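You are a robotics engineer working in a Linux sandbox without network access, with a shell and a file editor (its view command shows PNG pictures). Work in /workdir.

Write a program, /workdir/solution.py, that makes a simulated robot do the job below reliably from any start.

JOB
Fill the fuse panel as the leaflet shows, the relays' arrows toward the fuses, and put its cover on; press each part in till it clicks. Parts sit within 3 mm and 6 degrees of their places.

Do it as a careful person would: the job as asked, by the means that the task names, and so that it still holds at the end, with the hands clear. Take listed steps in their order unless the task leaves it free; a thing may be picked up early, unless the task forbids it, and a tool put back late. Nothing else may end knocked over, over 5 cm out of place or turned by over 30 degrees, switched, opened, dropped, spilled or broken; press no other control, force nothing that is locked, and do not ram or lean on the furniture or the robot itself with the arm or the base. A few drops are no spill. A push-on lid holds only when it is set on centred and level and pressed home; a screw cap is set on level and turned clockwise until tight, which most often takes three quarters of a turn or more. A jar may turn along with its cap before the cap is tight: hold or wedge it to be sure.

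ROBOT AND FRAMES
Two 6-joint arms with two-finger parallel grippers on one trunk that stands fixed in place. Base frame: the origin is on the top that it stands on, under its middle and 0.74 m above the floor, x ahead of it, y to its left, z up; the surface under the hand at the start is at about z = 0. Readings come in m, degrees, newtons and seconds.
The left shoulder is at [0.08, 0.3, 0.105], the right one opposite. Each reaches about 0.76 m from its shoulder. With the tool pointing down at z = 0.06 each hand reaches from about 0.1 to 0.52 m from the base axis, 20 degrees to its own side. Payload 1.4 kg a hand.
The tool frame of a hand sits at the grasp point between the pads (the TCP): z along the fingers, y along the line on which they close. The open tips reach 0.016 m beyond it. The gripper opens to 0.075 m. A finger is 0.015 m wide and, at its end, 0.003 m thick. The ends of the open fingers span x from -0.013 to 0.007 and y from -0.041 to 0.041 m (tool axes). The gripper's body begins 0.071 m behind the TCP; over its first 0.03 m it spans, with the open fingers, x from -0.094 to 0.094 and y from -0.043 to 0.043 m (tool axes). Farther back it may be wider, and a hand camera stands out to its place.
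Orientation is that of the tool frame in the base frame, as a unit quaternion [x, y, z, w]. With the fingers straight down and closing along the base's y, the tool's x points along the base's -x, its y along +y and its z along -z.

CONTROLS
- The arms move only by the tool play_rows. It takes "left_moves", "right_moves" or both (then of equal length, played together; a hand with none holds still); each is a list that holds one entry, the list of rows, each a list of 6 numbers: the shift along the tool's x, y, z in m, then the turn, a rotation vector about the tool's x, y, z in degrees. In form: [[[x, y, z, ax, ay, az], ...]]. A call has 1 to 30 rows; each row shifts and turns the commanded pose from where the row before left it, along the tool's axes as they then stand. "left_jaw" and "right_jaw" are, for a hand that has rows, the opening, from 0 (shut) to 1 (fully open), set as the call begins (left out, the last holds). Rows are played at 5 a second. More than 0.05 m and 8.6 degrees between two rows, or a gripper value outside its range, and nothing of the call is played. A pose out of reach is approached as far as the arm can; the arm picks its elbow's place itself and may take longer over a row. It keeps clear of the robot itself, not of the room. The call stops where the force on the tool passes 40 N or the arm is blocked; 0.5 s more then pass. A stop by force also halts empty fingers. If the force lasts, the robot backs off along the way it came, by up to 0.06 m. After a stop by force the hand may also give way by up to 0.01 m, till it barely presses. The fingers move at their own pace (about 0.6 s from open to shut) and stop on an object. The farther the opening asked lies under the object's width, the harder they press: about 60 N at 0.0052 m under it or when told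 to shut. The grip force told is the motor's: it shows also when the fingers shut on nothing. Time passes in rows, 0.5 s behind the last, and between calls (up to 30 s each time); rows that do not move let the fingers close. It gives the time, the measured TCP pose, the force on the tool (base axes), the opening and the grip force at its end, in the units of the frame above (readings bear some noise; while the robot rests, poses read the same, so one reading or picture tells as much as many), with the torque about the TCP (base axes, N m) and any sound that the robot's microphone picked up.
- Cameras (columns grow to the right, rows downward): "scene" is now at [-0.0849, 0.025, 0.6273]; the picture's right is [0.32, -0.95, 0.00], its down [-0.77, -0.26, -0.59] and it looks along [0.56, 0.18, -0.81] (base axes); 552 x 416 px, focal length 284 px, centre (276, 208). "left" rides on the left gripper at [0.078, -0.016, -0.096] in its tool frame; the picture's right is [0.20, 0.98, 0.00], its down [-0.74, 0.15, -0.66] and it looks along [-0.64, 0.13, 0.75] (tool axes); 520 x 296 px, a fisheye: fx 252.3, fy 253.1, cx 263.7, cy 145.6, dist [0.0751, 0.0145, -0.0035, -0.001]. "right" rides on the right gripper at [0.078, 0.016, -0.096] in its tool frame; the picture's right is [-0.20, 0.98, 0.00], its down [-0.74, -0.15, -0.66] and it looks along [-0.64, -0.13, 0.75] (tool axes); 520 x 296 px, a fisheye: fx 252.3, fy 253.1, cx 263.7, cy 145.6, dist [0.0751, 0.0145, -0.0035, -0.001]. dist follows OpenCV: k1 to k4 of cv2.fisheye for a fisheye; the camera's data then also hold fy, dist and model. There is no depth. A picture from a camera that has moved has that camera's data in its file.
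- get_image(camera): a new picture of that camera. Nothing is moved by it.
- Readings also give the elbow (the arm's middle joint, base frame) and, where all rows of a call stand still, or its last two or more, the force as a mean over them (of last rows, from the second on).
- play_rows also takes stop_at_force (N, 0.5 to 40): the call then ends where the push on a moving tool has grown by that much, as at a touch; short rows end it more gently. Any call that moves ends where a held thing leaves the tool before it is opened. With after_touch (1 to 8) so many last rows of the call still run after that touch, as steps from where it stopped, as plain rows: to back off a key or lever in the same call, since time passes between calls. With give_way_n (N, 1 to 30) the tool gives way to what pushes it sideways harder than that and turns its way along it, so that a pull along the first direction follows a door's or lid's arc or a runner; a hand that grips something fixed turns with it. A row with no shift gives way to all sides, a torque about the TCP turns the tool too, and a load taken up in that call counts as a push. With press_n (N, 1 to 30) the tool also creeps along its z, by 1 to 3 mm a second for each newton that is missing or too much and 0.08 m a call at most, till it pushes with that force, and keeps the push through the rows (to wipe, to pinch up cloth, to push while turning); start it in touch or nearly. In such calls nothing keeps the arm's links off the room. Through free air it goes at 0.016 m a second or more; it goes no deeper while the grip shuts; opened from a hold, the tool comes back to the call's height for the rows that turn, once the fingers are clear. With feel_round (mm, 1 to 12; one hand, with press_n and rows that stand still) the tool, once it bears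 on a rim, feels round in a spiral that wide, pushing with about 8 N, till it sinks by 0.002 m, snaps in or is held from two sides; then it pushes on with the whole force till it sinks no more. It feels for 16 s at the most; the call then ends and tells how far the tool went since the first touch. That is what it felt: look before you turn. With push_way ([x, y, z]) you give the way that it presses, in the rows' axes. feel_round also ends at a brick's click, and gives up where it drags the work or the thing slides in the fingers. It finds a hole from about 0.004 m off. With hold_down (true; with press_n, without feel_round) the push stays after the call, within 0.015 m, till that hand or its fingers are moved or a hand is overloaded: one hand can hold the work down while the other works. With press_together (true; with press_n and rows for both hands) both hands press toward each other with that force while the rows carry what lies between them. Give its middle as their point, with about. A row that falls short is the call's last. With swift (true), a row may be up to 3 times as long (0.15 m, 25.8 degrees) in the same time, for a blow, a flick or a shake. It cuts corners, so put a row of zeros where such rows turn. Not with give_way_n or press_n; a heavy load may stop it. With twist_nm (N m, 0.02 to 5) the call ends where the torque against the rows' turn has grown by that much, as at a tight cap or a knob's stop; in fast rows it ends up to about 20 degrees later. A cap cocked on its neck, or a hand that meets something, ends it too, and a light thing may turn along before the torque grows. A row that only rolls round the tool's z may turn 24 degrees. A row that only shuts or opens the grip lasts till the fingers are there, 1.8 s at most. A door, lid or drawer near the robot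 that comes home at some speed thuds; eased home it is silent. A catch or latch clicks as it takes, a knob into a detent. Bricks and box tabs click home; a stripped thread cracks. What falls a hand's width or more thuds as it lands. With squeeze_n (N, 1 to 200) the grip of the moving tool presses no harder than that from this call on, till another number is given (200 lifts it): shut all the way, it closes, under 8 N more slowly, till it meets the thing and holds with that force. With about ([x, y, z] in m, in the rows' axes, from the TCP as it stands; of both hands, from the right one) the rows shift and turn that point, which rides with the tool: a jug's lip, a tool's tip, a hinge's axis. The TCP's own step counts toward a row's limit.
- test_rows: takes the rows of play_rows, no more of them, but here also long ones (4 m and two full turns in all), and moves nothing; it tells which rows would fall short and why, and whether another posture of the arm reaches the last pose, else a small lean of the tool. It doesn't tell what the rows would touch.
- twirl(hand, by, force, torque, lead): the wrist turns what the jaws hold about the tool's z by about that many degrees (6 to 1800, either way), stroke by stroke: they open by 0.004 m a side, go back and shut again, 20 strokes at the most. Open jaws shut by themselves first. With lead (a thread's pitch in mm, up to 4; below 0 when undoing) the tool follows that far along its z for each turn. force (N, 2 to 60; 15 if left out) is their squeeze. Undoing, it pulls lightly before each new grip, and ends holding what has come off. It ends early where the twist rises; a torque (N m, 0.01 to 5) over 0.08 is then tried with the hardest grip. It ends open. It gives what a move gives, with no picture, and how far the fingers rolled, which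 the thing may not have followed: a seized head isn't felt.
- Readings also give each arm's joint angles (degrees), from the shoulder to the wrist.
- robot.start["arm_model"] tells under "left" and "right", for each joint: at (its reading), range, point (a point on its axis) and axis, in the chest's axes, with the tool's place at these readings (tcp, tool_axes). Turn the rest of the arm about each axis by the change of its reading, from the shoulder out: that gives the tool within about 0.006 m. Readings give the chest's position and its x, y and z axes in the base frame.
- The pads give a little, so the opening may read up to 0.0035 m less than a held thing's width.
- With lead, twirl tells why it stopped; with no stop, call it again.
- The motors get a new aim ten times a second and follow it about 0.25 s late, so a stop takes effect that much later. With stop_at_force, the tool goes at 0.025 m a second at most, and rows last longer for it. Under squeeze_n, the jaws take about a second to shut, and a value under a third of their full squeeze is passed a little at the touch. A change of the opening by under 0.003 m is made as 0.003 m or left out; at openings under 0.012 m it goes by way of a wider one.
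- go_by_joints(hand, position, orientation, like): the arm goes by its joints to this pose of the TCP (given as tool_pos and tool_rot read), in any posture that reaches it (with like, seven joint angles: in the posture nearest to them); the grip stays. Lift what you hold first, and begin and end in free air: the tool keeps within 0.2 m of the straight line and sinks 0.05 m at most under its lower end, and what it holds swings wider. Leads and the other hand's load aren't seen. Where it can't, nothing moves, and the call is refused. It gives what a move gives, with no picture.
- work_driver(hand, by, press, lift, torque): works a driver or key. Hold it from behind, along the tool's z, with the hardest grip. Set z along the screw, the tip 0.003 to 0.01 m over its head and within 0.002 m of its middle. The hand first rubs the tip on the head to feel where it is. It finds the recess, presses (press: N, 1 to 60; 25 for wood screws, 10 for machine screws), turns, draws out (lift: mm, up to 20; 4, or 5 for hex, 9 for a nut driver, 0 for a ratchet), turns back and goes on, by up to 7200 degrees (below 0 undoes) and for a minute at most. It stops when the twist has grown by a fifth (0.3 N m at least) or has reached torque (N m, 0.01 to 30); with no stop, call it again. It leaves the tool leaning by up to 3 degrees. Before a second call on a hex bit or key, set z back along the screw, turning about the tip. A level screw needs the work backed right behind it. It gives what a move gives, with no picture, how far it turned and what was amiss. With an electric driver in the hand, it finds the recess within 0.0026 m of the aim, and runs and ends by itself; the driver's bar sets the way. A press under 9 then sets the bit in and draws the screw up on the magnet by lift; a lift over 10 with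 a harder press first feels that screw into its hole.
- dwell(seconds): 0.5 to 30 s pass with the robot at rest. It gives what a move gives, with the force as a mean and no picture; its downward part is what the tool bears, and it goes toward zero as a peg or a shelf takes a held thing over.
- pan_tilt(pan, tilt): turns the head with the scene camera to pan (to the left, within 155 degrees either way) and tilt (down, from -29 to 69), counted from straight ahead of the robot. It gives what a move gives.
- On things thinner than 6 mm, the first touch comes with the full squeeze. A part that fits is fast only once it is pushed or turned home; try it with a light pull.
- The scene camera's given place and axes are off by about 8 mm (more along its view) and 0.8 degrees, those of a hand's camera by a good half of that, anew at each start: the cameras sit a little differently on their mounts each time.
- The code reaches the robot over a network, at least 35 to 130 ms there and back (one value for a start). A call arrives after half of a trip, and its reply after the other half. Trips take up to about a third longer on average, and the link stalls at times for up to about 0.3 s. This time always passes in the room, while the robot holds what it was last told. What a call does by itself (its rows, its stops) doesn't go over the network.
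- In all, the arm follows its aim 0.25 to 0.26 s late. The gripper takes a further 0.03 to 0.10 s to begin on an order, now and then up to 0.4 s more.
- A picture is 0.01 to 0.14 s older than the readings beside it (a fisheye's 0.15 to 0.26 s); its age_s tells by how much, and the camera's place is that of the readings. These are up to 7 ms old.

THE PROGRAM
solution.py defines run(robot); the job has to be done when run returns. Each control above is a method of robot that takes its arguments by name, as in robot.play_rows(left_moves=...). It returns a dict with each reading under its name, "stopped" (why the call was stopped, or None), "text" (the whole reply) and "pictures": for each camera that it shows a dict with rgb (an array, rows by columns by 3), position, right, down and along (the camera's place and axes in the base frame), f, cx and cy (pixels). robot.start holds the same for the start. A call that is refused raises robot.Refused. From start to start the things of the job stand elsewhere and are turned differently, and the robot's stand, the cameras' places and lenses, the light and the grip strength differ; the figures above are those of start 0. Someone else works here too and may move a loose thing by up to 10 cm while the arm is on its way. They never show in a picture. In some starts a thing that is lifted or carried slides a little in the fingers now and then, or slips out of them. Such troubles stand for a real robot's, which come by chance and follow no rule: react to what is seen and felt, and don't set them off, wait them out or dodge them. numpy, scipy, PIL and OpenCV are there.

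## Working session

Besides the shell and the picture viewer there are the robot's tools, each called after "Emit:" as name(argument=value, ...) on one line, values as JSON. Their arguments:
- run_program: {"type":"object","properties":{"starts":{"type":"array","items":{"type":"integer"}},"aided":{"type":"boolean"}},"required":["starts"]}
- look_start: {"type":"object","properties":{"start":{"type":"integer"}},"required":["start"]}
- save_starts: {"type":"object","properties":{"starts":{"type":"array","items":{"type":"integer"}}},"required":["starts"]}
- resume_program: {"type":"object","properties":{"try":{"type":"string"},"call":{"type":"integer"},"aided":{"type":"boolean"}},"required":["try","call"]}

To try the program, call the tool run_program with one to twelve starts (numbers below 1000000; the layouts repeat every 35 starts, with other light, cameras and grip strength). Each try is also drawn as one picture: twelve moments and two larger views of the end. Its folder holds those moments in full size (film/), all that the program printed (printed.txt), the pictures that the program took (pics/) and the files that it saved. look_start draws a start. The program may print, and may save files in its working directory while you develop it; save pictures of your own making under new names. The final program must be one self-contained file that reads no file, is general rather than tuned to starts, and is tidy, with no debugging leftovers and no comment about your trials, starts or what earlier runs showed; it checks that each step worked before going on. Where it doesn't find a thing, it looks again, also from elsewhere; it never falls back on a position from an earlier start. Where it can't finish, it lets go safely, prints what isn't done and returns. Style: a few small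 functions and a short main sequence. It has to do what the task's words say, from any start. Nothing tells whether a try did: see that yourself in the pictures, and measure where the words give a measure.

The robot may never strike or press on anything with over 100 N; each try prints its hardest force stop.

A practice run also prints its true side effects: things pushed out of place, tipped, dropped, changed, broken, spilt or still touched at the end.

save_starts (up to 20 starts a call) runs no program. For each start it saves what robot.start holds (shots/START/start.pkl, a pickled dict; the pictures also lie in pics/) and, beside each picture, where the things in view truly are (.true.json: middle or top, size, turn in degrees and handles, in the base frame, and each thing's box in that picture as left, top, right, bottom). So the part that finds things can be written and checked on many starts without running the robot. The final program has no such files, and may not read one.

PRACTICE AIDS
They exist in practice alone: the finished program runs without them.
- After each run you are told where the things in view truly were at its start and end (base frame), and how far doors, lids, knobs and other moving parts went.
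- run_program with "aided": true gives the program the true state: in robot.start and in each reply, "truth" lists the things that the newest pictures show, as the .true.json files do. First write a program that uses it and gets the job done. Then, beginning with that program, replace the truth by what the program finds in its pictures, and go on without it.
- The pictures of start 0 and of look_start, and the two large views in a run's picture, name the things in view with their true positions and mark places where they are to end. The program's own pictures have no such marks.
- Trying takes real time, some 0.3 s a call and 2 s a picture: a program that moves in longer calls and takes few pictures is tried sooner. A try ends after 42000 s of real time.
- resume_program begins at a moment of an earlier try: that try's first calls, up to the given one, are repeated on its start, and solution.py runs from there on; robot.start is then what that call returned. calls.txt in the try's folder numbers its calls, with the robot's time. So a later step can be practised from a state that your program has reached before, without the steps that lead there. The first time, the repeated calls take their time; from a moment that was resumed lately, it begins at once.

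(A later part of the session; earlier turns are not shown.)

```bash
cd /workdir && cat src/30_panel.py src/35_parts.py
```

```text
# ---------------------------------------------------------------- the panel

PANEL_TOP = 42 * MM
# The leaflet's rows in the order of its steps, each from left to right.
RELAY_ROW = ['grey', 'white', 'grey', 'grey', 'white']
FUSE_ROWS = [['red', 'green', 'yellow', 'blue', 'orange', 'green'],
             ['yellow', 'blue', 'red', 'yellow', 'orange', 'green']]
RATING = {'grey': 40, 'white': 20, 'yellow': 20, 'green': 30, 'orange': 40, 'red': 50, 'blue': 60}
LABEL_STEP = 0.25 * MM


@dataclass
class Socket:
    colour: str
    mouth: np.ndarray
    label: np.ndarray


# The panel's frame lies in the middle of its top, with x toward the relays and y to the left.
SOCKETS = [Socket(colour, np.array([x, pitch * ((len(row) - 1) / 2 - i), 0]) * MM,
                  np.array([x - 23, pitch * ((len(row) - 1) / 2 - i), 0]) * MM)
           for row, x, pitch in zip([RELAY_ROW] + FUSE_ROWS, (52, 0, -52), (42, 30, 30))
           for i, colour in enumerate(row)]
LABELS = np.array([socket.label for socket in SOCKETS])


def label_print(rating):
    """The rating as it is printed before a socket, in the layout of View.flatten."""
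    sheet = np.zeros((49, 105), np.float32)
    for sign, (left, right) in zip(f'{rating}A', ((12, 35), (37, 60), (62, 93))):
        glyph = cv2.putText(np.zeros((240, 240), np.uint8), sign, (40, 200), cv2.FONT_HERSHEY_SIMPLEX, 7, 255, 36)
        x, y, width, height = cv2.boundingRect(glyph)
        sheet[8:41, left:right] = cv2.resize(glyph[y:y + height, x:x + width], (right - left, 33), interpolation=cv2.INTER_AREA)
    return cv2.GaussianBlur(sheet, (0, 0), 2.2)[::-1, ::-1].copy()


PRINTS = [label_print(RATING[socket.colour]) for socket in SOCKETS]


def label_contrast(view, frame, half, step):
    """A map of the panel's plane in which only small light marks on dark ground stand out."""
    light = view.flatten(view.rgb[..., :2].mean(-1), frame, half, step)
    size = int(13 * MM / step) | 1
    ground = cv2.morphologyEx(light, cv2.MORPH_OPEN, np.ones((size, size)))
    return np.clip((light - ground) / (ground + 25) - 0.2, 0, 1.5) * (ground < 110)


def match_labels(view, frame, reach, yaws, scales=(1,)):
    """Search the plane around a frame for the pattern of all labels; gives score, frame and scale."""
    step, half = 2 * MM, np.array([96, 116]) * MM
    marks = label_contrast(view, frame, half + reach, step).astype(np.float32)
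    cells = grid(*[np.arange(-round(h / step), round(h / step) + 1) * step for h in half], [0])
    best = (-1, frame, 1)
    for yaw, scale in itertools.product(yaws, scales):
        away = np.abs((cells @ turn(Z, yaw) / scale)[:, None] - LABELS)
        pattern = ((away[..., 0] < 4.5 * MM) & (away[..., 1] < 10 * MM)).any(1).astype(np.float32)
        pattern = cv2.GaussianBlur(pattern.reshape(-1, 2 * round(half[1] / step) + 1), (0, 0), 1)
        score, shift = peak(cv2.matchTemplate(marks + np.float32(1e-3) * np.sin(np.arange(marks.shape[1], dtype=np.float32)),
                                              pattern, cv2.TM_CCOEFF_NORMED))
        if score > best[0]:
            best = (score, frame @ pose([*shift * step, 0], turn(Z, yaw)), scale)
    return best


def read_labels(view, panel, reach, least):
    """The labels that are recognised near their expected places, and their pixels."""
    light, found, spots = view.rgb[..., :2].mean(-1), [], []
    for i, (label, sheet) in enumerate(zip(LABELS, PRINTS)):
        frame = panel @ pose(label)
        if view.shows(view.pixels(place(frame, grid((-5, 5), (-11, 11), [0]) * MM))).all():
            patch = view.flatten(light, frame, np.array(sheet.shape) // 2 * LABEL_STEP + reach, LABEL_STEP)
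            score, shift = peak(cv2.matchTemplate(patch, sheet, cv2.TM_CCOEFF_NORMED))
            if score > least:
                found.append(i)
                spots.append(view.pixels(place(frame, [[*shift * LABEL_STEP, 0]]))[0])
    return np.array(found, int), np.array(spots)


def fit_labels(view, panel):
    """Correct the view's pose by the labels; gives how many of them agree with it."""
    for reach, least in ((8 * MM, 0.66), (4 * MM, 0.7), (2 * MM, 0.8)):
        found, spots = read_labels(view, panel, reach, least)
        if len(found) < 4:
            return 0
        points, start = place(panel, LABELS[found]), view.frame

        def misses(steps):
            errors = view.project(place(inv(start @ twist(steps)), points)) - spots
            return np.concatenate([errors.reshape(len(steps), -1) / 0.2, steps / np.repeat([6 * MM, 2 * DEG], 3)], 1)

        view.frame = start @ twist(fit(misses, np.zeros(6), np.full(6, 1e-5), 10))
    good = found[norm(view.pixels(points) - spots) < 0.6]
    return len(good) if len(good) >= max(5, 0.7 * len(found)) and np.ptp(LABELS[good, 0]) > 0 else 0


def sight_panel(view, panel, rough):
    """Place a view by the panel's labels, and tell whether that worked. A rough pose is searched more widely."""
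    guesses = [view.frame]
    if rough:
        _, seen, scale = match_labels(view, panel, 50 * MM, np.arange(-6, 7, 2) * DEG, (0.88, 0.94, 1, 1.06, 1.12))
        local = inv(seen) @ view.frame
        guesses += [panel @ pose(local[:3, 3] / scale + row * 52 * MM * X, local[:3, :3]) for row in (0, -1, 1)]
    best, most = view.frame, 11 if rough else 0
    for view.frame in guesses:
        count = fit_labels(view, panel)
        if count > most:
            best, most = view.frame, count
    view.frame = best
    return best is not guesses[0]


# ---------------------------------------------------------------- the parts and how they look

class Shape:
    """Boxes, the first of them the body, with points on their edges and on the body's faces."""

    def __init__(self, boxes):
        self.boxes = boxes
        self.half = boxes[0].half
        self.length = max(box.corners()[:, 2].max() for box in boxes)
        edges, faces = [], []
        for box, (i, j, k), (u, v) in itertools.product(boxes, ((0, 1, 2), (1, 2, 0), (2, 0, 1)), grid((-1, 1), (-1, 1))):
            along, first, second = np.eye(3)[[i, j, k]] * [[1], [u], [v]]
            count = min(round(box.half[i] / (1.8 * MM)), 12)
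            for share in (np.arange(count) + 0.5) / max(count, 1) * 2 - 1:
                spot = box.frame[:3, 3] + (share * along + first + second) * box.half
                edges.append((spot, along, first, second, [box is boxes[0]] * 3))
            if box is boxes[0]:
                faces += [(box.frame[:3, 3] + (side * along + 0.6 * (first + second)) * box.half, side * along) for side in (-1, 1)]
        self.edges, self.faces = np.swapaxes(np.array(edges, float), 0, 1), np.swapaxes(np.array(faces), 0, 1)


# A part's frame lies in the middle of its head, with z toward the blades. A relay's arrow points along x.
FUSE = Shape([Box.spanning((-4.45, 4.45), (-14.6, 14.6), (0, 21.6))]
             + [Box.spanning((-0.4, 0.4), (y - 4, y + 4), (21.6, 34.3)) for y in (-8.1, 8.1)])
RELAY = Shape([Box.spanning((-14, 14), (-14, 14), (0, 26)), Box.spanning((-9.4, -8.6), (-3.2, 3.2), (26, 38))]
              + [Box.spanning((x - 3.2, x + 3.2), (y - 0.4, y + 0.4), (26, 38)) for x, y in ((0, -9), (0, 9), (8, 0))])


@dataclass(eq=False)
class Thing:
    colour: str
    frame: np.ndarray

    @property
    def shape(self):
        return RELAY if self.colour in RELAY_ROW else FUSE

    @property
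    def boxes(self):
        return self.shape.boxes

    @property
    def middle(self):
        return place(self.frame, [self.boxes[0].frame[:3, 3]])[0]


def entry(box, origins, rays):
    """How far each ray runs before it enters the box, in units of its own length; infinite if it misses."""
    starts, steps = (origins - box.frame[:3, 3]) @ box.frame[:3, :3], rays @ box.frame[:3, :3] + 1e-12
    near = (-np.sign(steps) * box.half - starts) / steps
    far = (np.sign(steps) * box.half - starts) / steps
    return np.where(far.min(-1) > np.maximum(near.max(-1), 0), near.max(-1), np.inf)


def sample(image, pixels):
    flat = pixels.reshape(-1, pixels.shape[-2], 2).astype(np.float32)
    return cv2.remap(image, flat, None, cv2.INTER_LINEAR).reshape(pixels.shape[:-1] + image.shape[2:])


class Evidence:
    """What one view tells about a thing near a spot: edges, the thing's colour, and what hides it."""

    def __init__(self, view, spot, likeness, screens):
        self.view, self.likeness = view, likeness.astype(np.float32)
        tones = np.log(cv2.GaussianBlur(view.rgb, (0, 0), 0.7) + 15)
        dx, dy = (cv2.Sobel(tones, cv2.CV_32F, *order, scale=1 / 8) for order in ((1, 0), (0, 1)))
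        dx, dy = (np.dstack([d.mean(-1), 2 * (d - d.mean(-1, keepdims=True))]) for d in (dx, dy))
        self.slopes = np.dstack([(dx * dx - dy * dy).sum(-1), 2 * (dx * dy).sum(-1)])
        self.depth = np.zeros(view.rgb.shape[:2], np.float32)
        radius = 0.06 * view.focal[0] / norm(spot - view.frame[:3, 3])
        (left, top), (right, bottom) = np.clip(view.pixels(spot) + [[-radius], [radius]], 1, np.array(self.depth.shape[::-1]) - 1).astype(int)
        if right > left and bottom > top:
            rays = view.rays(grid(range(top, bottom, 2), range(left, right, 2))[:, ::-1])
            depth = np.min([np.full(len(rays), 9.)] + [entry(box, view.frame[:3, 3], rays) for box in screens], 0)
            depth = depth.reshape(len(range(top, bottom, 2)), -1).repeat(2, 0).repeat(2, 1)
            self.depth[top:bottom, left:right] = cv2.erode(depth, np.ones((4, 4)))[:bottom - top, :right - left]

    def in_sight(self, points):
        pixels = self.view.pixels(points)
        return pixels, sample(self.depth, pixels.round()) > norm(points - self.view.frame[:3, 3]) - 2 * MM

    def support(self, shape, frames):
        """For each frame: how well the edges in sight are met, their weight, and the body's likeness in colour."""
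        spots, along, first, second, body = shape.edges
        toward = place(inv(frames), [self.view.frame[:3, 3]]) - spots
        facing = [(toward * side).sum(-1) > 0 for side in (first, second)]
        weights = np.where(facing[0] ^ facing[1], 1, 0.5 * facing[0] * body[:, 0])
        weights *= (body[:, 0] > 0) | np.isinf(entry(shape.boxes[0], spots, toward))
        pixels, seen = self.in_sight(place(frames, spots))
        run = self.view.pixels(place(frames, spots + along * MM)) - pixels
        weights *= seen * np.minimum(norm(run), 2) / 2
        (u, v), slopes = np.moveaxis(unit(run), -1, 0), sample(self.slopes, pixels)
        strength = np.sqrt(np.maximum(slopes[..., 0] * (v * v - u * u) - slopes[..., 1] * 2 * u * v, 0))
        met = strength / (strength + 0.05) + 0.5 * np.minimum(strength, 0.5)
        spots, outward = shape.faces
        pixels, seen = self.in_sight(place(frames, spots))
        share = seen * np.maximum((unit(place(inv(frames), [self.view.frame[:3, 3]]) - spots) * outward).sum(-1), 0)
        return (met * weights).sum(-1), weights.sum(-1), (sample(self.likeness, pixels) * share).sum(-1) / (share.sum(-1) + 0.1)


def agreement(evidence, shape, frames):
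    """How well the shape in each of these frames explains the views."""
    total = 0
    for one in evidence:
        met, weight, likeness = one.support(shape, frames)
        total = total + met - 0.3 * weight + 0.25 * np.minimum(weight, 60) * (likeness - 0.5)
    return total


def refine(evidence, shape, frame, spread, rounds=14, count=200):
    """The best frame near the given one, and its score. The spread (six numbers) is about the body's middle."""
    random, middle = np.random.default_rng(0), shape.boxes[0].frame
    free, spread = np.flatnonzero(spread), np.asarray(spread, float)
    mean, cloud = np.zeros(len(free)), np.eye(len(free))
    for _ in range(rounds):
        draws = mean + random.normal(0, 1, (count, len(free))) @ np.linalg.cholesky(cloud).T
        steps = np.zeros((count, 6))
        steps[:, free] = draws * spread[free]
        frames = frame @ middle @ twist(steps) @ inv(middle)
        scores = agreement(evidence, shape, frames) - 0.25 * (draws ** 2).sum(1)
        elite = draws[np.argsort(-scores)[:count // 10]]
        cloud = 0.25 * cloud + 0.75 * (elite - mean).T @ (elite - mean) / len(elite) + 1e-6 * np.eye(len(free))
        mean = elite.mean(0)
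    return frames[scores.argmax()], scores.max()
```

```bash
cd /workdir && cat src/40_arm.py
```

```text
# ---------------------------------------------------------------- the arms

JOINT_AXES = (Z, Y, Y, Y, X, Z)
LINKS = np.array([[0, 0, 0], [20, 0, 105], [0, 0, 264], [245, 0, 60], [0, 0, -74], [0, 0, 0]]) * MM
FLANGE = pose([-44 * MM, 0, -166.3 * MM], np.diag([-1., 1, -1]))
JOINT_RANGE = np.array([[-145, -85, -85, -175, -85, -115], [145, 115, 83, -5, 85, 115]]) * DEG
FRICTION = np.array([0.3, 1.0, 0.8, 0.68, 0.67, 0.6]) * DEG
BACKLASH = np.array([0.16, 0.06, 0, 0.02, 0.08, 0.08]) * DEG
# What is to be learnt of an arm: joint offsets, sag, joint scale errors and the shift of its camera.
FLAW_GUESS = np.r_[np.zeros(6), np.array([0, 0.02, 0.2, 0.34, 0.3, 0.15]) * DEG, np.zeros(12)]
FLAW_SPREAD = np.r_[np.full(6, 1.6 * DEG), np.array([0.01, 0.04, 0.05, 0.08, 0.25, 0.15]) * DEG,
                    np.full(6, 0.004), np.full(3, 3.5 * MM), np.full(3, 0.4 * DEG)]
FULL_OPENING = 75 * MM
TIP = 16 * MM


class Arm:
    """One arm. Joint angles named q are true ones; read and aim are in the motors' own terms."""

    def __init__(self, robot, name):
        self.robot, self.name = robot, name
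        self.side = 1 if name == 'left' else -1
        self.base = np.array([0.06, 0.3 * self.side, 0])
        axes = np.array([[0.2 * self.side, 0.98, 0], [-0.74, 0.15 * self.side, -0.66], [-0.64, 0.13 * self.side, 0.75]])
        self.mount = pose([0.078, -0.016 * self.side, -0.096], Rotation.from_matrix(axes.T).as_matrix())
        self.flaws, self.sightings = FLAW_GUESS.copy(), []
        self.friction = FRICTION.copy()
        self.load = None
        self.note(robot.start)
        self.aim, self.anchored = self.read, False

    def chain(self, q):
        """The frames of the six joints and of the tool."""
        frames = [pose(self.base)]
        for j, (link, axis) in enumerate(zip(LINKS, JOINT_AXES)):
            frames.append(frames[-1] @ pose(link, turn(axis, q[..., j])))
        return frames[1:] + [frames[-1] @ FLANGE]

    def tool_at(self, q):
        return self.chain(q)[-1]

    def solve(self, tool):
        """Joint angles for tool poses, and how far they stay from the joints' ends (below 0: out of reach)."""
        wrist = tool @ inv(FLANGE)
        spot = wrist[..., :3, 3] - self.base
        q1 = heading(spot)
        rest = turn(Z, -q1) @ wrist[..., :3, :3]
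        pitch = wrap(np.arctan2(rest[..., 0, 2], rest[..., 2, 2]) + 0.5) - 0.5
        q5 = -np.arcsin(np.clip(rest[..., 1, 2], -1, 1))
        q6 = np.arctan2(rest[..., 1, 0], rest[..., 1, 1])
        out = norm(spot[..., :2]) - LINKS[1, 0] - LINKS[4, 2] * np.sin(pitch)
        up = spot[..., 2] - LINKS[1, 2] - LINKS[4, 2] * np.cos(pitch)
        upper, fore = LINKS[2, 2], norm(LINKS[3])
        cosine = (out ** 2 + up ** 2 - upper ** 2 - fore ** 2) / (2 * upper * fore)
        bend = np.arccos(np.clip(cosine, -1, 1))
        q2 = np.arctan2(out, up) - np.arctan2(fore * np.sin(bend), upper + fore * np.cos(bend))
        q3 = bend - np.arctan2(LINKS[3, 0], LINKS[3, 2])
        q = np.stack([q1, q2, q3, pitch - q2 - q3, q5, q6], -1)
        room = np.minimum(q - JOINT_RANGE[0], JOINT_RANGE[1] - q).min(-1)
        return q, np.minimum(room, np.minimum(bend - 15 * DEG, (norm(spot[..., :2]) - 0.07) * 5))

    def weight_torques(self, q):
        frames = self.chain(q)
        masses = ((frames[2][..., :3, 3], 1.2, 2), (frames[3][..., :3, 3], 1.0, 3),
                  (place(frames[6], [[0, 0, -0.1]])[..., 0, :], 1.0, 6))
        return np.stack([sum(mass * (np.cross(spot - frames[j][..., :3, 3], -9.8 * Z) * (frames[j][..., :3, :3] @ axis)).sum(-1)
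                             for spot, mass, borne_by in masses if j < borne_by)
                         for j, axis in enumerate(JOINT_AXES)], -1)

    def misreading(self, q, way, flaws):
        """By how much the true joint angles exceed the read ones."""
        return (flaws[..., :6] + flaws[..., 6:12] * self.weight_torques(q)
                + flaws[..., 12:18] * (q - JOINT_RANGE.mean(0)) - BACKLASH * way)

    def camera_at(self, read, way, flaws):
        return self.tool_at(read + self.misreading(read, way, flaws)) @ self.mount @ twist(flaws[..., 18:])

    def as_read(self, q, way):
        return q - self.misreading(q - self.flaws[:6], way, self.flaws)

    @property
    def way(self):
        """The side on which each joint leans against its friction."""
        return np.tanh((self.aim - self.read) / 0.003)

    @property
    def q(self):
        return self.read + self.misreading(self.read, self.way, self.flaws)

    @property
    def tool(self):
        return self.tool_at(self.q)

    @property
    def eye(self):
        """The camera's pose in the tool frame."""
        return self.mount @ twist(self.flaws[18:])

    def note(self, reply):
        self.reply = reply
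        axes = Rotation.from_quat(reply[self.name + '_tool_rot']).as_matrix()
        self.read = self.solve(pose(reply[self.name + '_tool_pos'], axes))[0]
        self.opening = reply[self.name + '_opening']

    def look(self):
        picture = self.robot.get_image(camera=self.name)['pictures'][self.name]
        return View(picture, self.tool @ self.eye)

    def anchor(self):
        """Make the commanded pose known, by a joint move to where the arm already is."""
        tool = self.tool_at(self.read)
        self.aim = self.read
        self.note(self.robot.go_by_joints(hand=self.name, position=tool[:3, 3].tolist(), like=self.reply[self.name + '_joint angles'],
                                          orientation=Rotation.from_matrix(tool[:3, :3]).as_quat().tolist()))
        self.anchored = True

    def rows(self, aims):
        tools = self.tool_at(aims)
        return untwist(inv(tools[:-1]) @ tools[1:]) / np.repeat([1, DEG], 3)

    def allowed(self, path):
        """Whether the robot itself finds these postures in reach and clear of its body."""
        aims = np.r_[[self.aim], self.as_read(path[np.unique(np.linspace(0, len(path) - 1, 30).round().astype(int))], 0)]
        try:
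            return 'fall short' not in self.robot.test_rows(**{self.name + '_moves': [self.rows(aims).tolist()]})['text']
        except self.robot.Refused:
            return False

    def send(self, aims, opening=None, **options):
        """Play the rows that lead the motors' aim through these joint angles."""
        aims = np.r_[[self.aim], aims]
        while True:
            rows = self.rows(aims)
            long = np.flatnonzero((norm(rows[:, :3]) > 0.049) | (norm(rows[:, 3:]) > 8.5))
            if not len(long):
                break
            aims = np.insert(aims, long + 1, (aims[long] + aims[long + 1]) / 2, axis=0)
        if opening is not None:
            options[self.name + '_jaw'] = float(np.clip(opening / FULL_OPENING, 0, 1))
        for first in range(0, len(rows), 30):
            self.note(self.robot.play_rows(**{self.name + '_moves': [rows[first:first + 30].tolist()]}, **options))
            self.aim = aims[min(first + 30, len(rows))]
            if self.reply['stopped'] or 'out of reach' in self.reply['text']:
                self.aim, self.anchored = self.read, False
                raise Trouble(f'the {self.name} arm was stopped: {self.reply["stopped"] or "out of reach"}')

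    def follow(self, path, opening=None):
        """Move through true joint angles, aiming past them by what friction holds back."""
        ways, way, last = [], np.sign(self.way), self.q
        for q in path:
            moves = np.abs(q - last) > 0.05 * DEG
            way, last = np.where(moves, np.sign(q - last), way), np.where(moves, q, last)
            ways.append(way)
        self.send(self.as_read(np.array(path), np.array(ways)) + self.friction * ways, opening)

    def line(self, goal, step=12 * MM, start=None):
        """Joint angles along the straight way to a tool pose."""
        start = self.tool if start is None else start
        change = untwist(inv(start) @ goal)
        count = int(max(norm(change[:3]) / step, norm(change[3:]) / (step * 3))) + 1
        q, room = self.solve(start @ twist(np.outer(np.arange(1, count + 1) / count, change)))
        if room.min() < -2 * DEG:
            raise Trouble(f'the {self.name} arm cannot reach along its way')
        return q

    def grip(self, opening, rows=3, **options):
        self.send([self.aim] * rows, opening, **options)


def glide(start, goal, pace=6 * DEG):
    """Joint angles along the straight way in joint space, slowing toward the end."""
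    count = int(np.abs(goal - start).max() / pace) + 1
    shares = np.r_[np.arange(1, count), count - 0.35, count] / count
    return start + np.outer(shares, goal - start)


def calibrate(arms, panel):
    """Fit the arms' flaws and the panel's place to all sightings of the panel."""
    corners = grid((-60, 40), (-70, 70), [0]) * MM

    def misses(trials):
        panels = pose(trials[:, :3], turn(Z, trials[:, 3]))[:, None]
        errors = [(trials[:, 2:3] - PANEL_TOP) / (0.3 * MM), (trials[:, :2] - panel[:2, 3]) / 0.05]
        for arm, flaws in zip(arms, np.split(trials[:, 4:], 2, axis=1)):
            errors.append((flaws - FLAW_GUESS) / FLAW_SPREAD)
            if arm.sightings:
                read, way, seen = (np.array(column) for column in zip(*arm.sightings))
                expected = inv(arm.camera_at(read, way, flaws[:, None])) @ panels
                errors.append((place(expected, corners) - place(seen, corners)).reshape(len(trials), -1) / (0.8 * MM))
        return np.concatenate(errors, 1)

    guess = np.r_[panel[:3, 3], heading(panel[:3, 0]), arms[0].flaws, arms[1].flaws]
    best = fit(misses, guess, np.full(len(guess), 1e-6), 8)
    arms[0].flaws, arms[1].flaws = np.split(best[4:], 2)
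    return pose(best[:3], turn(Z, best[3]))
```

```bash
cd /workdir && cat src/50_room.py; cat dev/hooks.py dev/common.py
```

```text
# ---------------------------------------------------------------- keeping clear

# Sections of a finger in millimetres: z, then its span along x and its thickness.
FINGER = np.array([[-71, -90, 8, 20], [-55, -60, 10, 26], [-40, -45, 10, 22], [-20, -32, 8, 13],
                   [-10, -25, 7.5, 8.5], [0, -18, 7, 6], [16, -6, 6, 3]])
FINGER_LEVELS = (16, 12, 8, 4, 0, -5, -10, -20, -30, -40, -50, -60, -71)
HAND_BOXES = [Box.spanning((-94, 8), (-43, 43), (-87, -71)), Box.spanning((0, 96), (-30, 30), (-118, -84))]
POLE = [Box.spanning((-75, 10), (-40, 40), (0, 700)), Box.spanning((-85, 25), (-55, 55), (0, 40))]
PANEL_BOXES = [Box.spanning((-86, 86), (-111, 111), (-42, 3)), Box.spanning((-12, 12), (-132, 132), (-42, -35))]


def finger_section(z):
    return [np.interp(z, FINGER[:, 0], FINGER[:, i]) for i in (1, 2, 3)]


def hand_points(opening):
    """Points on the fingers, the gripper's body and the camera, in the tool frame."""
    points = []
    for z in FINGER_LEVELS:
        low, high, thick = finger_section(z)
        xs = np.linspace(low, high, int((high - low) / (6 if z > -12 else 16)) + 2)
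        inner = opening / MM / 2
        points.append(grid(xs, (-inner - thick, -inner, inner, inner + thick), [z]) * MM)
    shell = grid((-1, -0.5, 0, 0.5, 1), (-1, 0, 1), (-1, 1))
    return np.concatenate(points + [place(box.frame, shell * box.half) for box in HAND_BOXES])


def hand_boxes(opening):
    boxes = list(HAND_BOXES)
    for near, far in zip(FINGER_LEVELS, FINGER_LEVELS[1:]):
        low, high, thick = finger_section((near + far) / 2)
        boxes += [Box.spanning((low, high), side * (opening / MM / 2 + np.array([0, thick])), (far, near)) for side in (-1, 1)]
    return boxes


# Balls that cover the links: the joint that carries them, their place and their radius.
ARM_BALLS = ([(0, (0, 0, 35), 48), (0, (10, 0, 100), 55)] + [(1, (0, 0, z), 45) for z in (60, 110, 160, 210, 264)]
             + [(2, (x, 0, 60), 38) for x in (20, 70, 120, 170, 210)] + [(3, (0, 0, 0), 45), (4, (0, 0, 0), 45)]
             + [(5, (0, 0, -35), 36), (5, (0, 0, -65), 36)])
BALL_RADII = np.array([radius for _, _, radius in ARM_BALLS]) * MM


def arm_balls(frames):
    return np.concatenate([place(frames[joint], [np.array(spot) * MM]) for joint, spot, _ in ARM_BALLS], -2)


def gap_to(boxes, points, radii=0):
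    """The least distance from each set of points to the boxes, counted up to 5 cm."""
    gaps = np.full(points.shape[:-2], 0.05)
    middle = points.mean(-2)
    extent = (norm(points - middle[..., None, :]) + radii).max(-1)
    for box in boxes:
        near = box.distance(middle) - extent < gaps
        gaps[near] = np.minimum(gaps[near], (box.distance(points[near]) - radii).min(-1))
    return gaps


def ball_gap(points, radii, balls, ball_radii):
    return ((norm(points[..., :, None, :] - balls[..., None, :, :]) - ball_radii).min(-1) - radii).min(-1)


class Room:
    """What is known of the table, and how to move over it without touching anything."""

    def __init__(self, robot):
        self.robot = robot
        self.arms = [Arm(robot, 'left'), Arm(robot, 'right')]
        self.panel = None
        self.furniture = list(POLE)
        self.loose, self.seated = [], {}
        self.random = np.random.default_rng(0)

    def other(self, arm):
        return self.arms[arm is self.arms[0]]

    def boxes(self, skip=None):
        things = [thing for thing in self.loose + list(self.seated.values()) if thing is not skip]
        panel = [] if self.panel is None else [box.at(self.panel) for box in PANEL_BOXES]
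        return self.furniture + panel + [box.at(thing.frame) for thing in things for box in thing.boxes]

    def gap(self, arm, q, opening=None, skip=None, alone=False, loaded=True):
        """How near the arm comes to anything in each of these postures."""
        frames = arm.chain(q)
        shape = hand_points(arm.opening if opening is None else opening)
        if arm.load and loaded:
            shape = np.concatenate([shape] + [box.at(arm.load.frame).corners() for box in arm.load.boxes])
        hand, balls, boxes = place(frames[-1], shape), arm_balls(frames), self.boxes(skip)
        gaps = [gap_to(boxes, hand), hand[..., 2].min(-1), gap_to(boxes, balls[:, 3:], BALL_RADII[3:]),
                (balls[:, 3:, 2] - BALL_RADII[3:]).min(-1), ball_gap(hand[:, ::5], 0.01, balls[:, :7], BALL_RADII[:7])]
        if not alone:
            other = self.other(arm)
            theirs = arm_balls(other.chain(other.q))
            gaps += [ball_gap(balls, BALL_RADII, theirs, BALL_RADII), ball_gap(hand[:, ::5], 0, theirs, BALL_RADII),
                     gap_to([box.at(other.tool) for box in hand_boxes(other.opening)], hand)]
        return np.min(gaps, 0)

    def routes(self, arm, goal, wanted):
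        """Lists of postures that lead to the goal with room to spare, the shortest first."""
        start = arm.q
        ends = np.array([start, goal])
        end_gaps, end_spots = self.gap(arm, ends), arm.tool_at(ends)[:, :3, 3]

        def free(a, b):
            path = glide(a, b, 2.5 * DEG)
            away = norm(arm.tool_at(path)[:, None, :3, 3] - end_spots)
            return (self.gap(arm, path) >= np.minimum(wanted, (end_gaps - 2 * MM + 0.2 * away).min(-1))).all()

        if free(start, goal):
            yield [start, goal]
        for spread in (8, 20, 45):
            shares = self.random.uniform(-0.1, 1.1, (150, 1)).clip(0, 1)
            vias = start + shares * (goal - start) + (self.random.normal(0, 1, (150, 6)) - [0, 1, 0.5, 0, 0, 0]) * spread * DEG
            again, room = arm.solve(arm.tool_at(vias))
            vias = vias[(room > 0) & (norm(again - vias) < 1e-3)]
            vias = sorted(vias[self.gap(arm, vias) > wanted], key=lambda q: norm(q - start) + norm(q - goal))[:25]
            firsts = []
            for via in vias:
                if free(start, via):
                    if free(via, goal):
                        yield [start, via, goal]
                        break
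                    firsts.append(via)
            lasts = [via for via in vias if free(via, goal)]
            yield from itertools.islice(([start, a, b, goal] for a in firsts[:5] for b in lasts[:5] if free(a, b)), 1)

    def reach(self, arm, goal, opening=None, wanted=25 * MM, onward=np.zeros((0, 6))):
        """Move to a posture if there is a free way to it and from it onward; tell whether there was."""
        if not arm.anchored:
            arm.anchor()
        for stops in itertools.islice(self.routes(arm, goal, wanted), 3):
            path = np.concatenate([glide(a, b) for a, b in zip(stops, stops[1:])])
            if arm.allowed(np.r_[path, onward]):
                arm.follow(path, opening)
                return True
        return False

    def travel(self, arm, goal, opening=None):
        if not self.reach(arm, goal, opening) and not self.reach(arm, goal, opening, 10 * MM):
            raise Trouble(f'no free way for the {arm.name} arm')

    def park(self, arm):
        self.travel(arm, np.array([80 * arm.side, -30, 0, -20, 0, 0]) * DEG)

    def viewpoints(self, arm, target, distances, count=3000):
        """Random postures in which the hand's camera has the target in clear view beside the fingertips."""
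        toward = unit(self.random.normal(0, 0.55, (count, 3)) * [1, 1, 0] - Z)
        across = unit(np.cross(toward, self.random.normal(0, 1, (count, 3))))
        rays = pose(target - toward * self.random.uniform(*distances, (count, 1)),
                    np.stack([across, np.cross(toward, across), toward], -1))
        tools = rays @ spin(X, self.random.uniform(-20, -12, count) * DEG) @ inv(arm.eye)
        q, room = arm.solve(tools)
        return q[room > 4 * DEG]


def learn_arm(room, arm, count=9):
    """Look at the panel's labels from varied postures to learn the flaws of an arm."""
    middle = place(room.panel, [LABELS.mean(0)])[0]
    choices = room.viewpoints(arm, middle, (0.16, 0.27))[:400]
    gaps, tried = room.gap(arm, choices, 0), []
    eyes = arm.tool_at(choices) @ arm.eye
    quality = -norm(eyes[:, :3, 3] - middle) / 0.1 - 3 * unit(middle - eyes[:, :3, 3])[:, 2]
    while len(arm.sightings) < count and len(tried) < 2 * count:
        unsure = len(arm.sightings) < 3
        novelty = np.min([norm(choices - q) for q in tried], 0) if tried else 0
        goal = choices[np.argmax(np.where(gaps > (0.045 if unsure else 0.03), quality + 2 * novelty, -9))]
        tried.append(goal)
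        if room.reach(arm, goal, 0, 0.04 if unsure else 0.025):
            sight(room, arm, unsure)
    if len(arm.sightings) < 5:
        raise Trouble(f'the {arm.name} camera cannot make out the panel')


def sight(room, arm, rough=False):
    """Take a picture of the panel and learn from it. Gives the view, placed by the labels, or None."""
    view = arm.look()
    if not sight_panel(view, room.panel, rough):
        return None
    arm.sightings.append((arm.read, arm.way, inv(view.frame) @ room.panel))
    room.panel, before = calibrate(room.arms, room.panel), room.panel
    view.frame = room.panel @ inv(before) @ view.frame
    return view
# ======== development hooks
import pickle as _pk, time as _time, os as _os
np.set_printoptions(precision=2, suppress=True, linewidth=170)
_LOG = []
_N = [0]
def log(*a):
    with open('log.txt', 'a') as f: print(f'[{_N[0]}]', *a, file=f)
class Spy:
    def __init__(s, r): s._r = r; s.start = r.start; s.Refused = r.Refused; s.truth = r.start.get('truth'); s.t = 0
    def __getattr__(s, n):
        f = getattr(s._r, n)
        def g(**k):
            d = f(**k); _N[0] += 1
            if d.get('truth'): s.truth = d['truth']
            s.t = d.get('time', s.t)
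            odd = [l for l in d.get('text', '').split('\n') if l.strip() and not l.startswith(('time:', 'left_', 'right_', 'chest', 'head pan')) and 'joints allow' not in l]
            if n != 'get_image' and 'every row' not in d.get('text', '') and (odd or d.get('stopped')): log('TEXT', n, d.get('stopped') or '', *[__import__('re').sub(r'(\d+, )+', '', o)[:150] for o in odd])
            return d
        return g
def snap(name, arm, view=None):
    v = view or arm.look()
    _pk.dump(dict(view={**vars(v), 'rgb': v.rgb.astype(np.uint8)}, tool=arm.tool, eye=arm.eye, opening=arm.opening, q=arm.q, truth=arm.robot.truth, hand=arm.name), open(f'{name}.pkl', 'wb'))
    return v
def scene(name, robot):
    v = View(robot.get_image(camera='scene')['pictures']['scene'])
    _pk.dump(dict(view={**vars(v), 'rgb': v.rgb.astype(np.uint8)}, truth=robot.truth), open(f'{name}.pkl', 'wb'))
    return v
def keep(room, name):
    _pk.dump(dict(panel=room.panel, furniture=[(b.frame, b.half) for b in room.furniture], arms=[dict(flaws=a.flaws, sightings=a.sightings, aim=a.aim, friction=a.friction, read=a.read, opening=a.opening) for a in room.arms]), open(f'{name}.state', 'wb')); log('kept', name)
def restore(robot, path):
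    d = _pk.load(open(path, 'rb')); room = Room(robot); room.panel = d['panel']; room.furniture = [Box(*b) for b in d['furniture']]
    for a, s in zip(room.arms, d['arms']): a.flaws, a.sightings, a.aim, a.friction = s['flaws'], s['sightings'], s['aim'], s['friction']; a.anchored = True
    return room
_send = Arm.send
def _logsend(a, aims, *r, **k):
    _send(a, aims, *r, **k)
    if np.abs(a.aim - a.read).max() > 3 * DEG: log('LEAN', a.name, len(aims), (a.aim - a.read) / DEG, a.read / DEG)
Arm.send = _logsend
COL = {'twenty': 'yellow', 'thirty': 'green', 'forty': 'orange', 'fifty': 'red', 'sixty': 'blue', 'grey': 'grey', 'white': 'white'}
def true_things(truth):
    out = []
    for t in truth:
        c = COL.get(t['name'].split()[0])
        if c:
            b = turn(Z, t['yaw'] * DEG) @ X; l = 0.019 if c in RELAY_ROW else 0.017
            p = np.array(t['centre']); p[2] = 0.014 if c in RELAY_ROW else 0.0045
            out.append(Thing(c, pose(p - l * b, np.array([-Z, np.cross(b, -Z), b]).T)))
    return out
def settle(a, T, tol=1.2 * MM, n=4):
    qg = a.solve(T)[0]
    for it in range(n):
        if norm(a.tool[:3, 3] - T[:3, 3]) < tol: break
        e = qg - a.q; lean = a.aim - a.read
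        new = np.where(np.abs(e) < 0.15 * DEG, a.aim, np.where(np.sign(e) == np.sign(lean), a.aim + 0.8 * e, a.read + 0.6 * e + np.sign(e) * FRICTION))
        a.send([(new + a.aim) / 2, new, new])
    log('settled', it, (a.tool[:3, 3] - T[:3, 3]) * 1000)
def move(a, T, opening=None, step=12 * MM): a.follow(a.line(T, step), opening)
def st(a, tag): log(tag, a.name, 'p', a.tool[:3, 3] * 1000, 'F', a.reply[a.name + '_wrist_force'], 'open', a.opening, 'gf', a.reply[a.name + '_grasp_force'], 'lean', (a.aim - a.read) / DEG, 't', a.robot.t)
def meeting(room, g, t, G, T):
    rots = Rotation.random(3000, random_state=1).as_matrix(); best = []
    for pos in grid((0.13, 0.17, 0.22), (-0.08, 0, 0.08), (0.07, 0.1, 0.14)):
        F = pose(pos, rots); q1, r1 = g.solve(F @ G); q2, r2 = t.solve(F @ T); q3, r3 = t.solve(F @ T @ pose([0, 0, -0.05])); q4, r4 = g.solve(F @ G @ pose([0, 0, -0.05]))
        r = np.min([r1, r2, r3, r4], 0); ok = np.flatnonzero(r > 10 * DEG)
        if not len(ok): continue
        gap = np.min([room.gap(g, q1[ok], 0.04, alone=True), room.gap(t, q2[ok], 0.04, alone=True), ball_gap(arm_balls(g.chain(q1[ok])), BALL_RADII, arm_balls(t.chain(q2[ok])), BALL_RADII)], 0)
        best += [(min(r[i], 25 * DEG) - pos[2] * 3 - pos[0], F[i]) for i in ok[gap > 0.025]]
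    return max(best, key=lambda b: b[0])[1]
```

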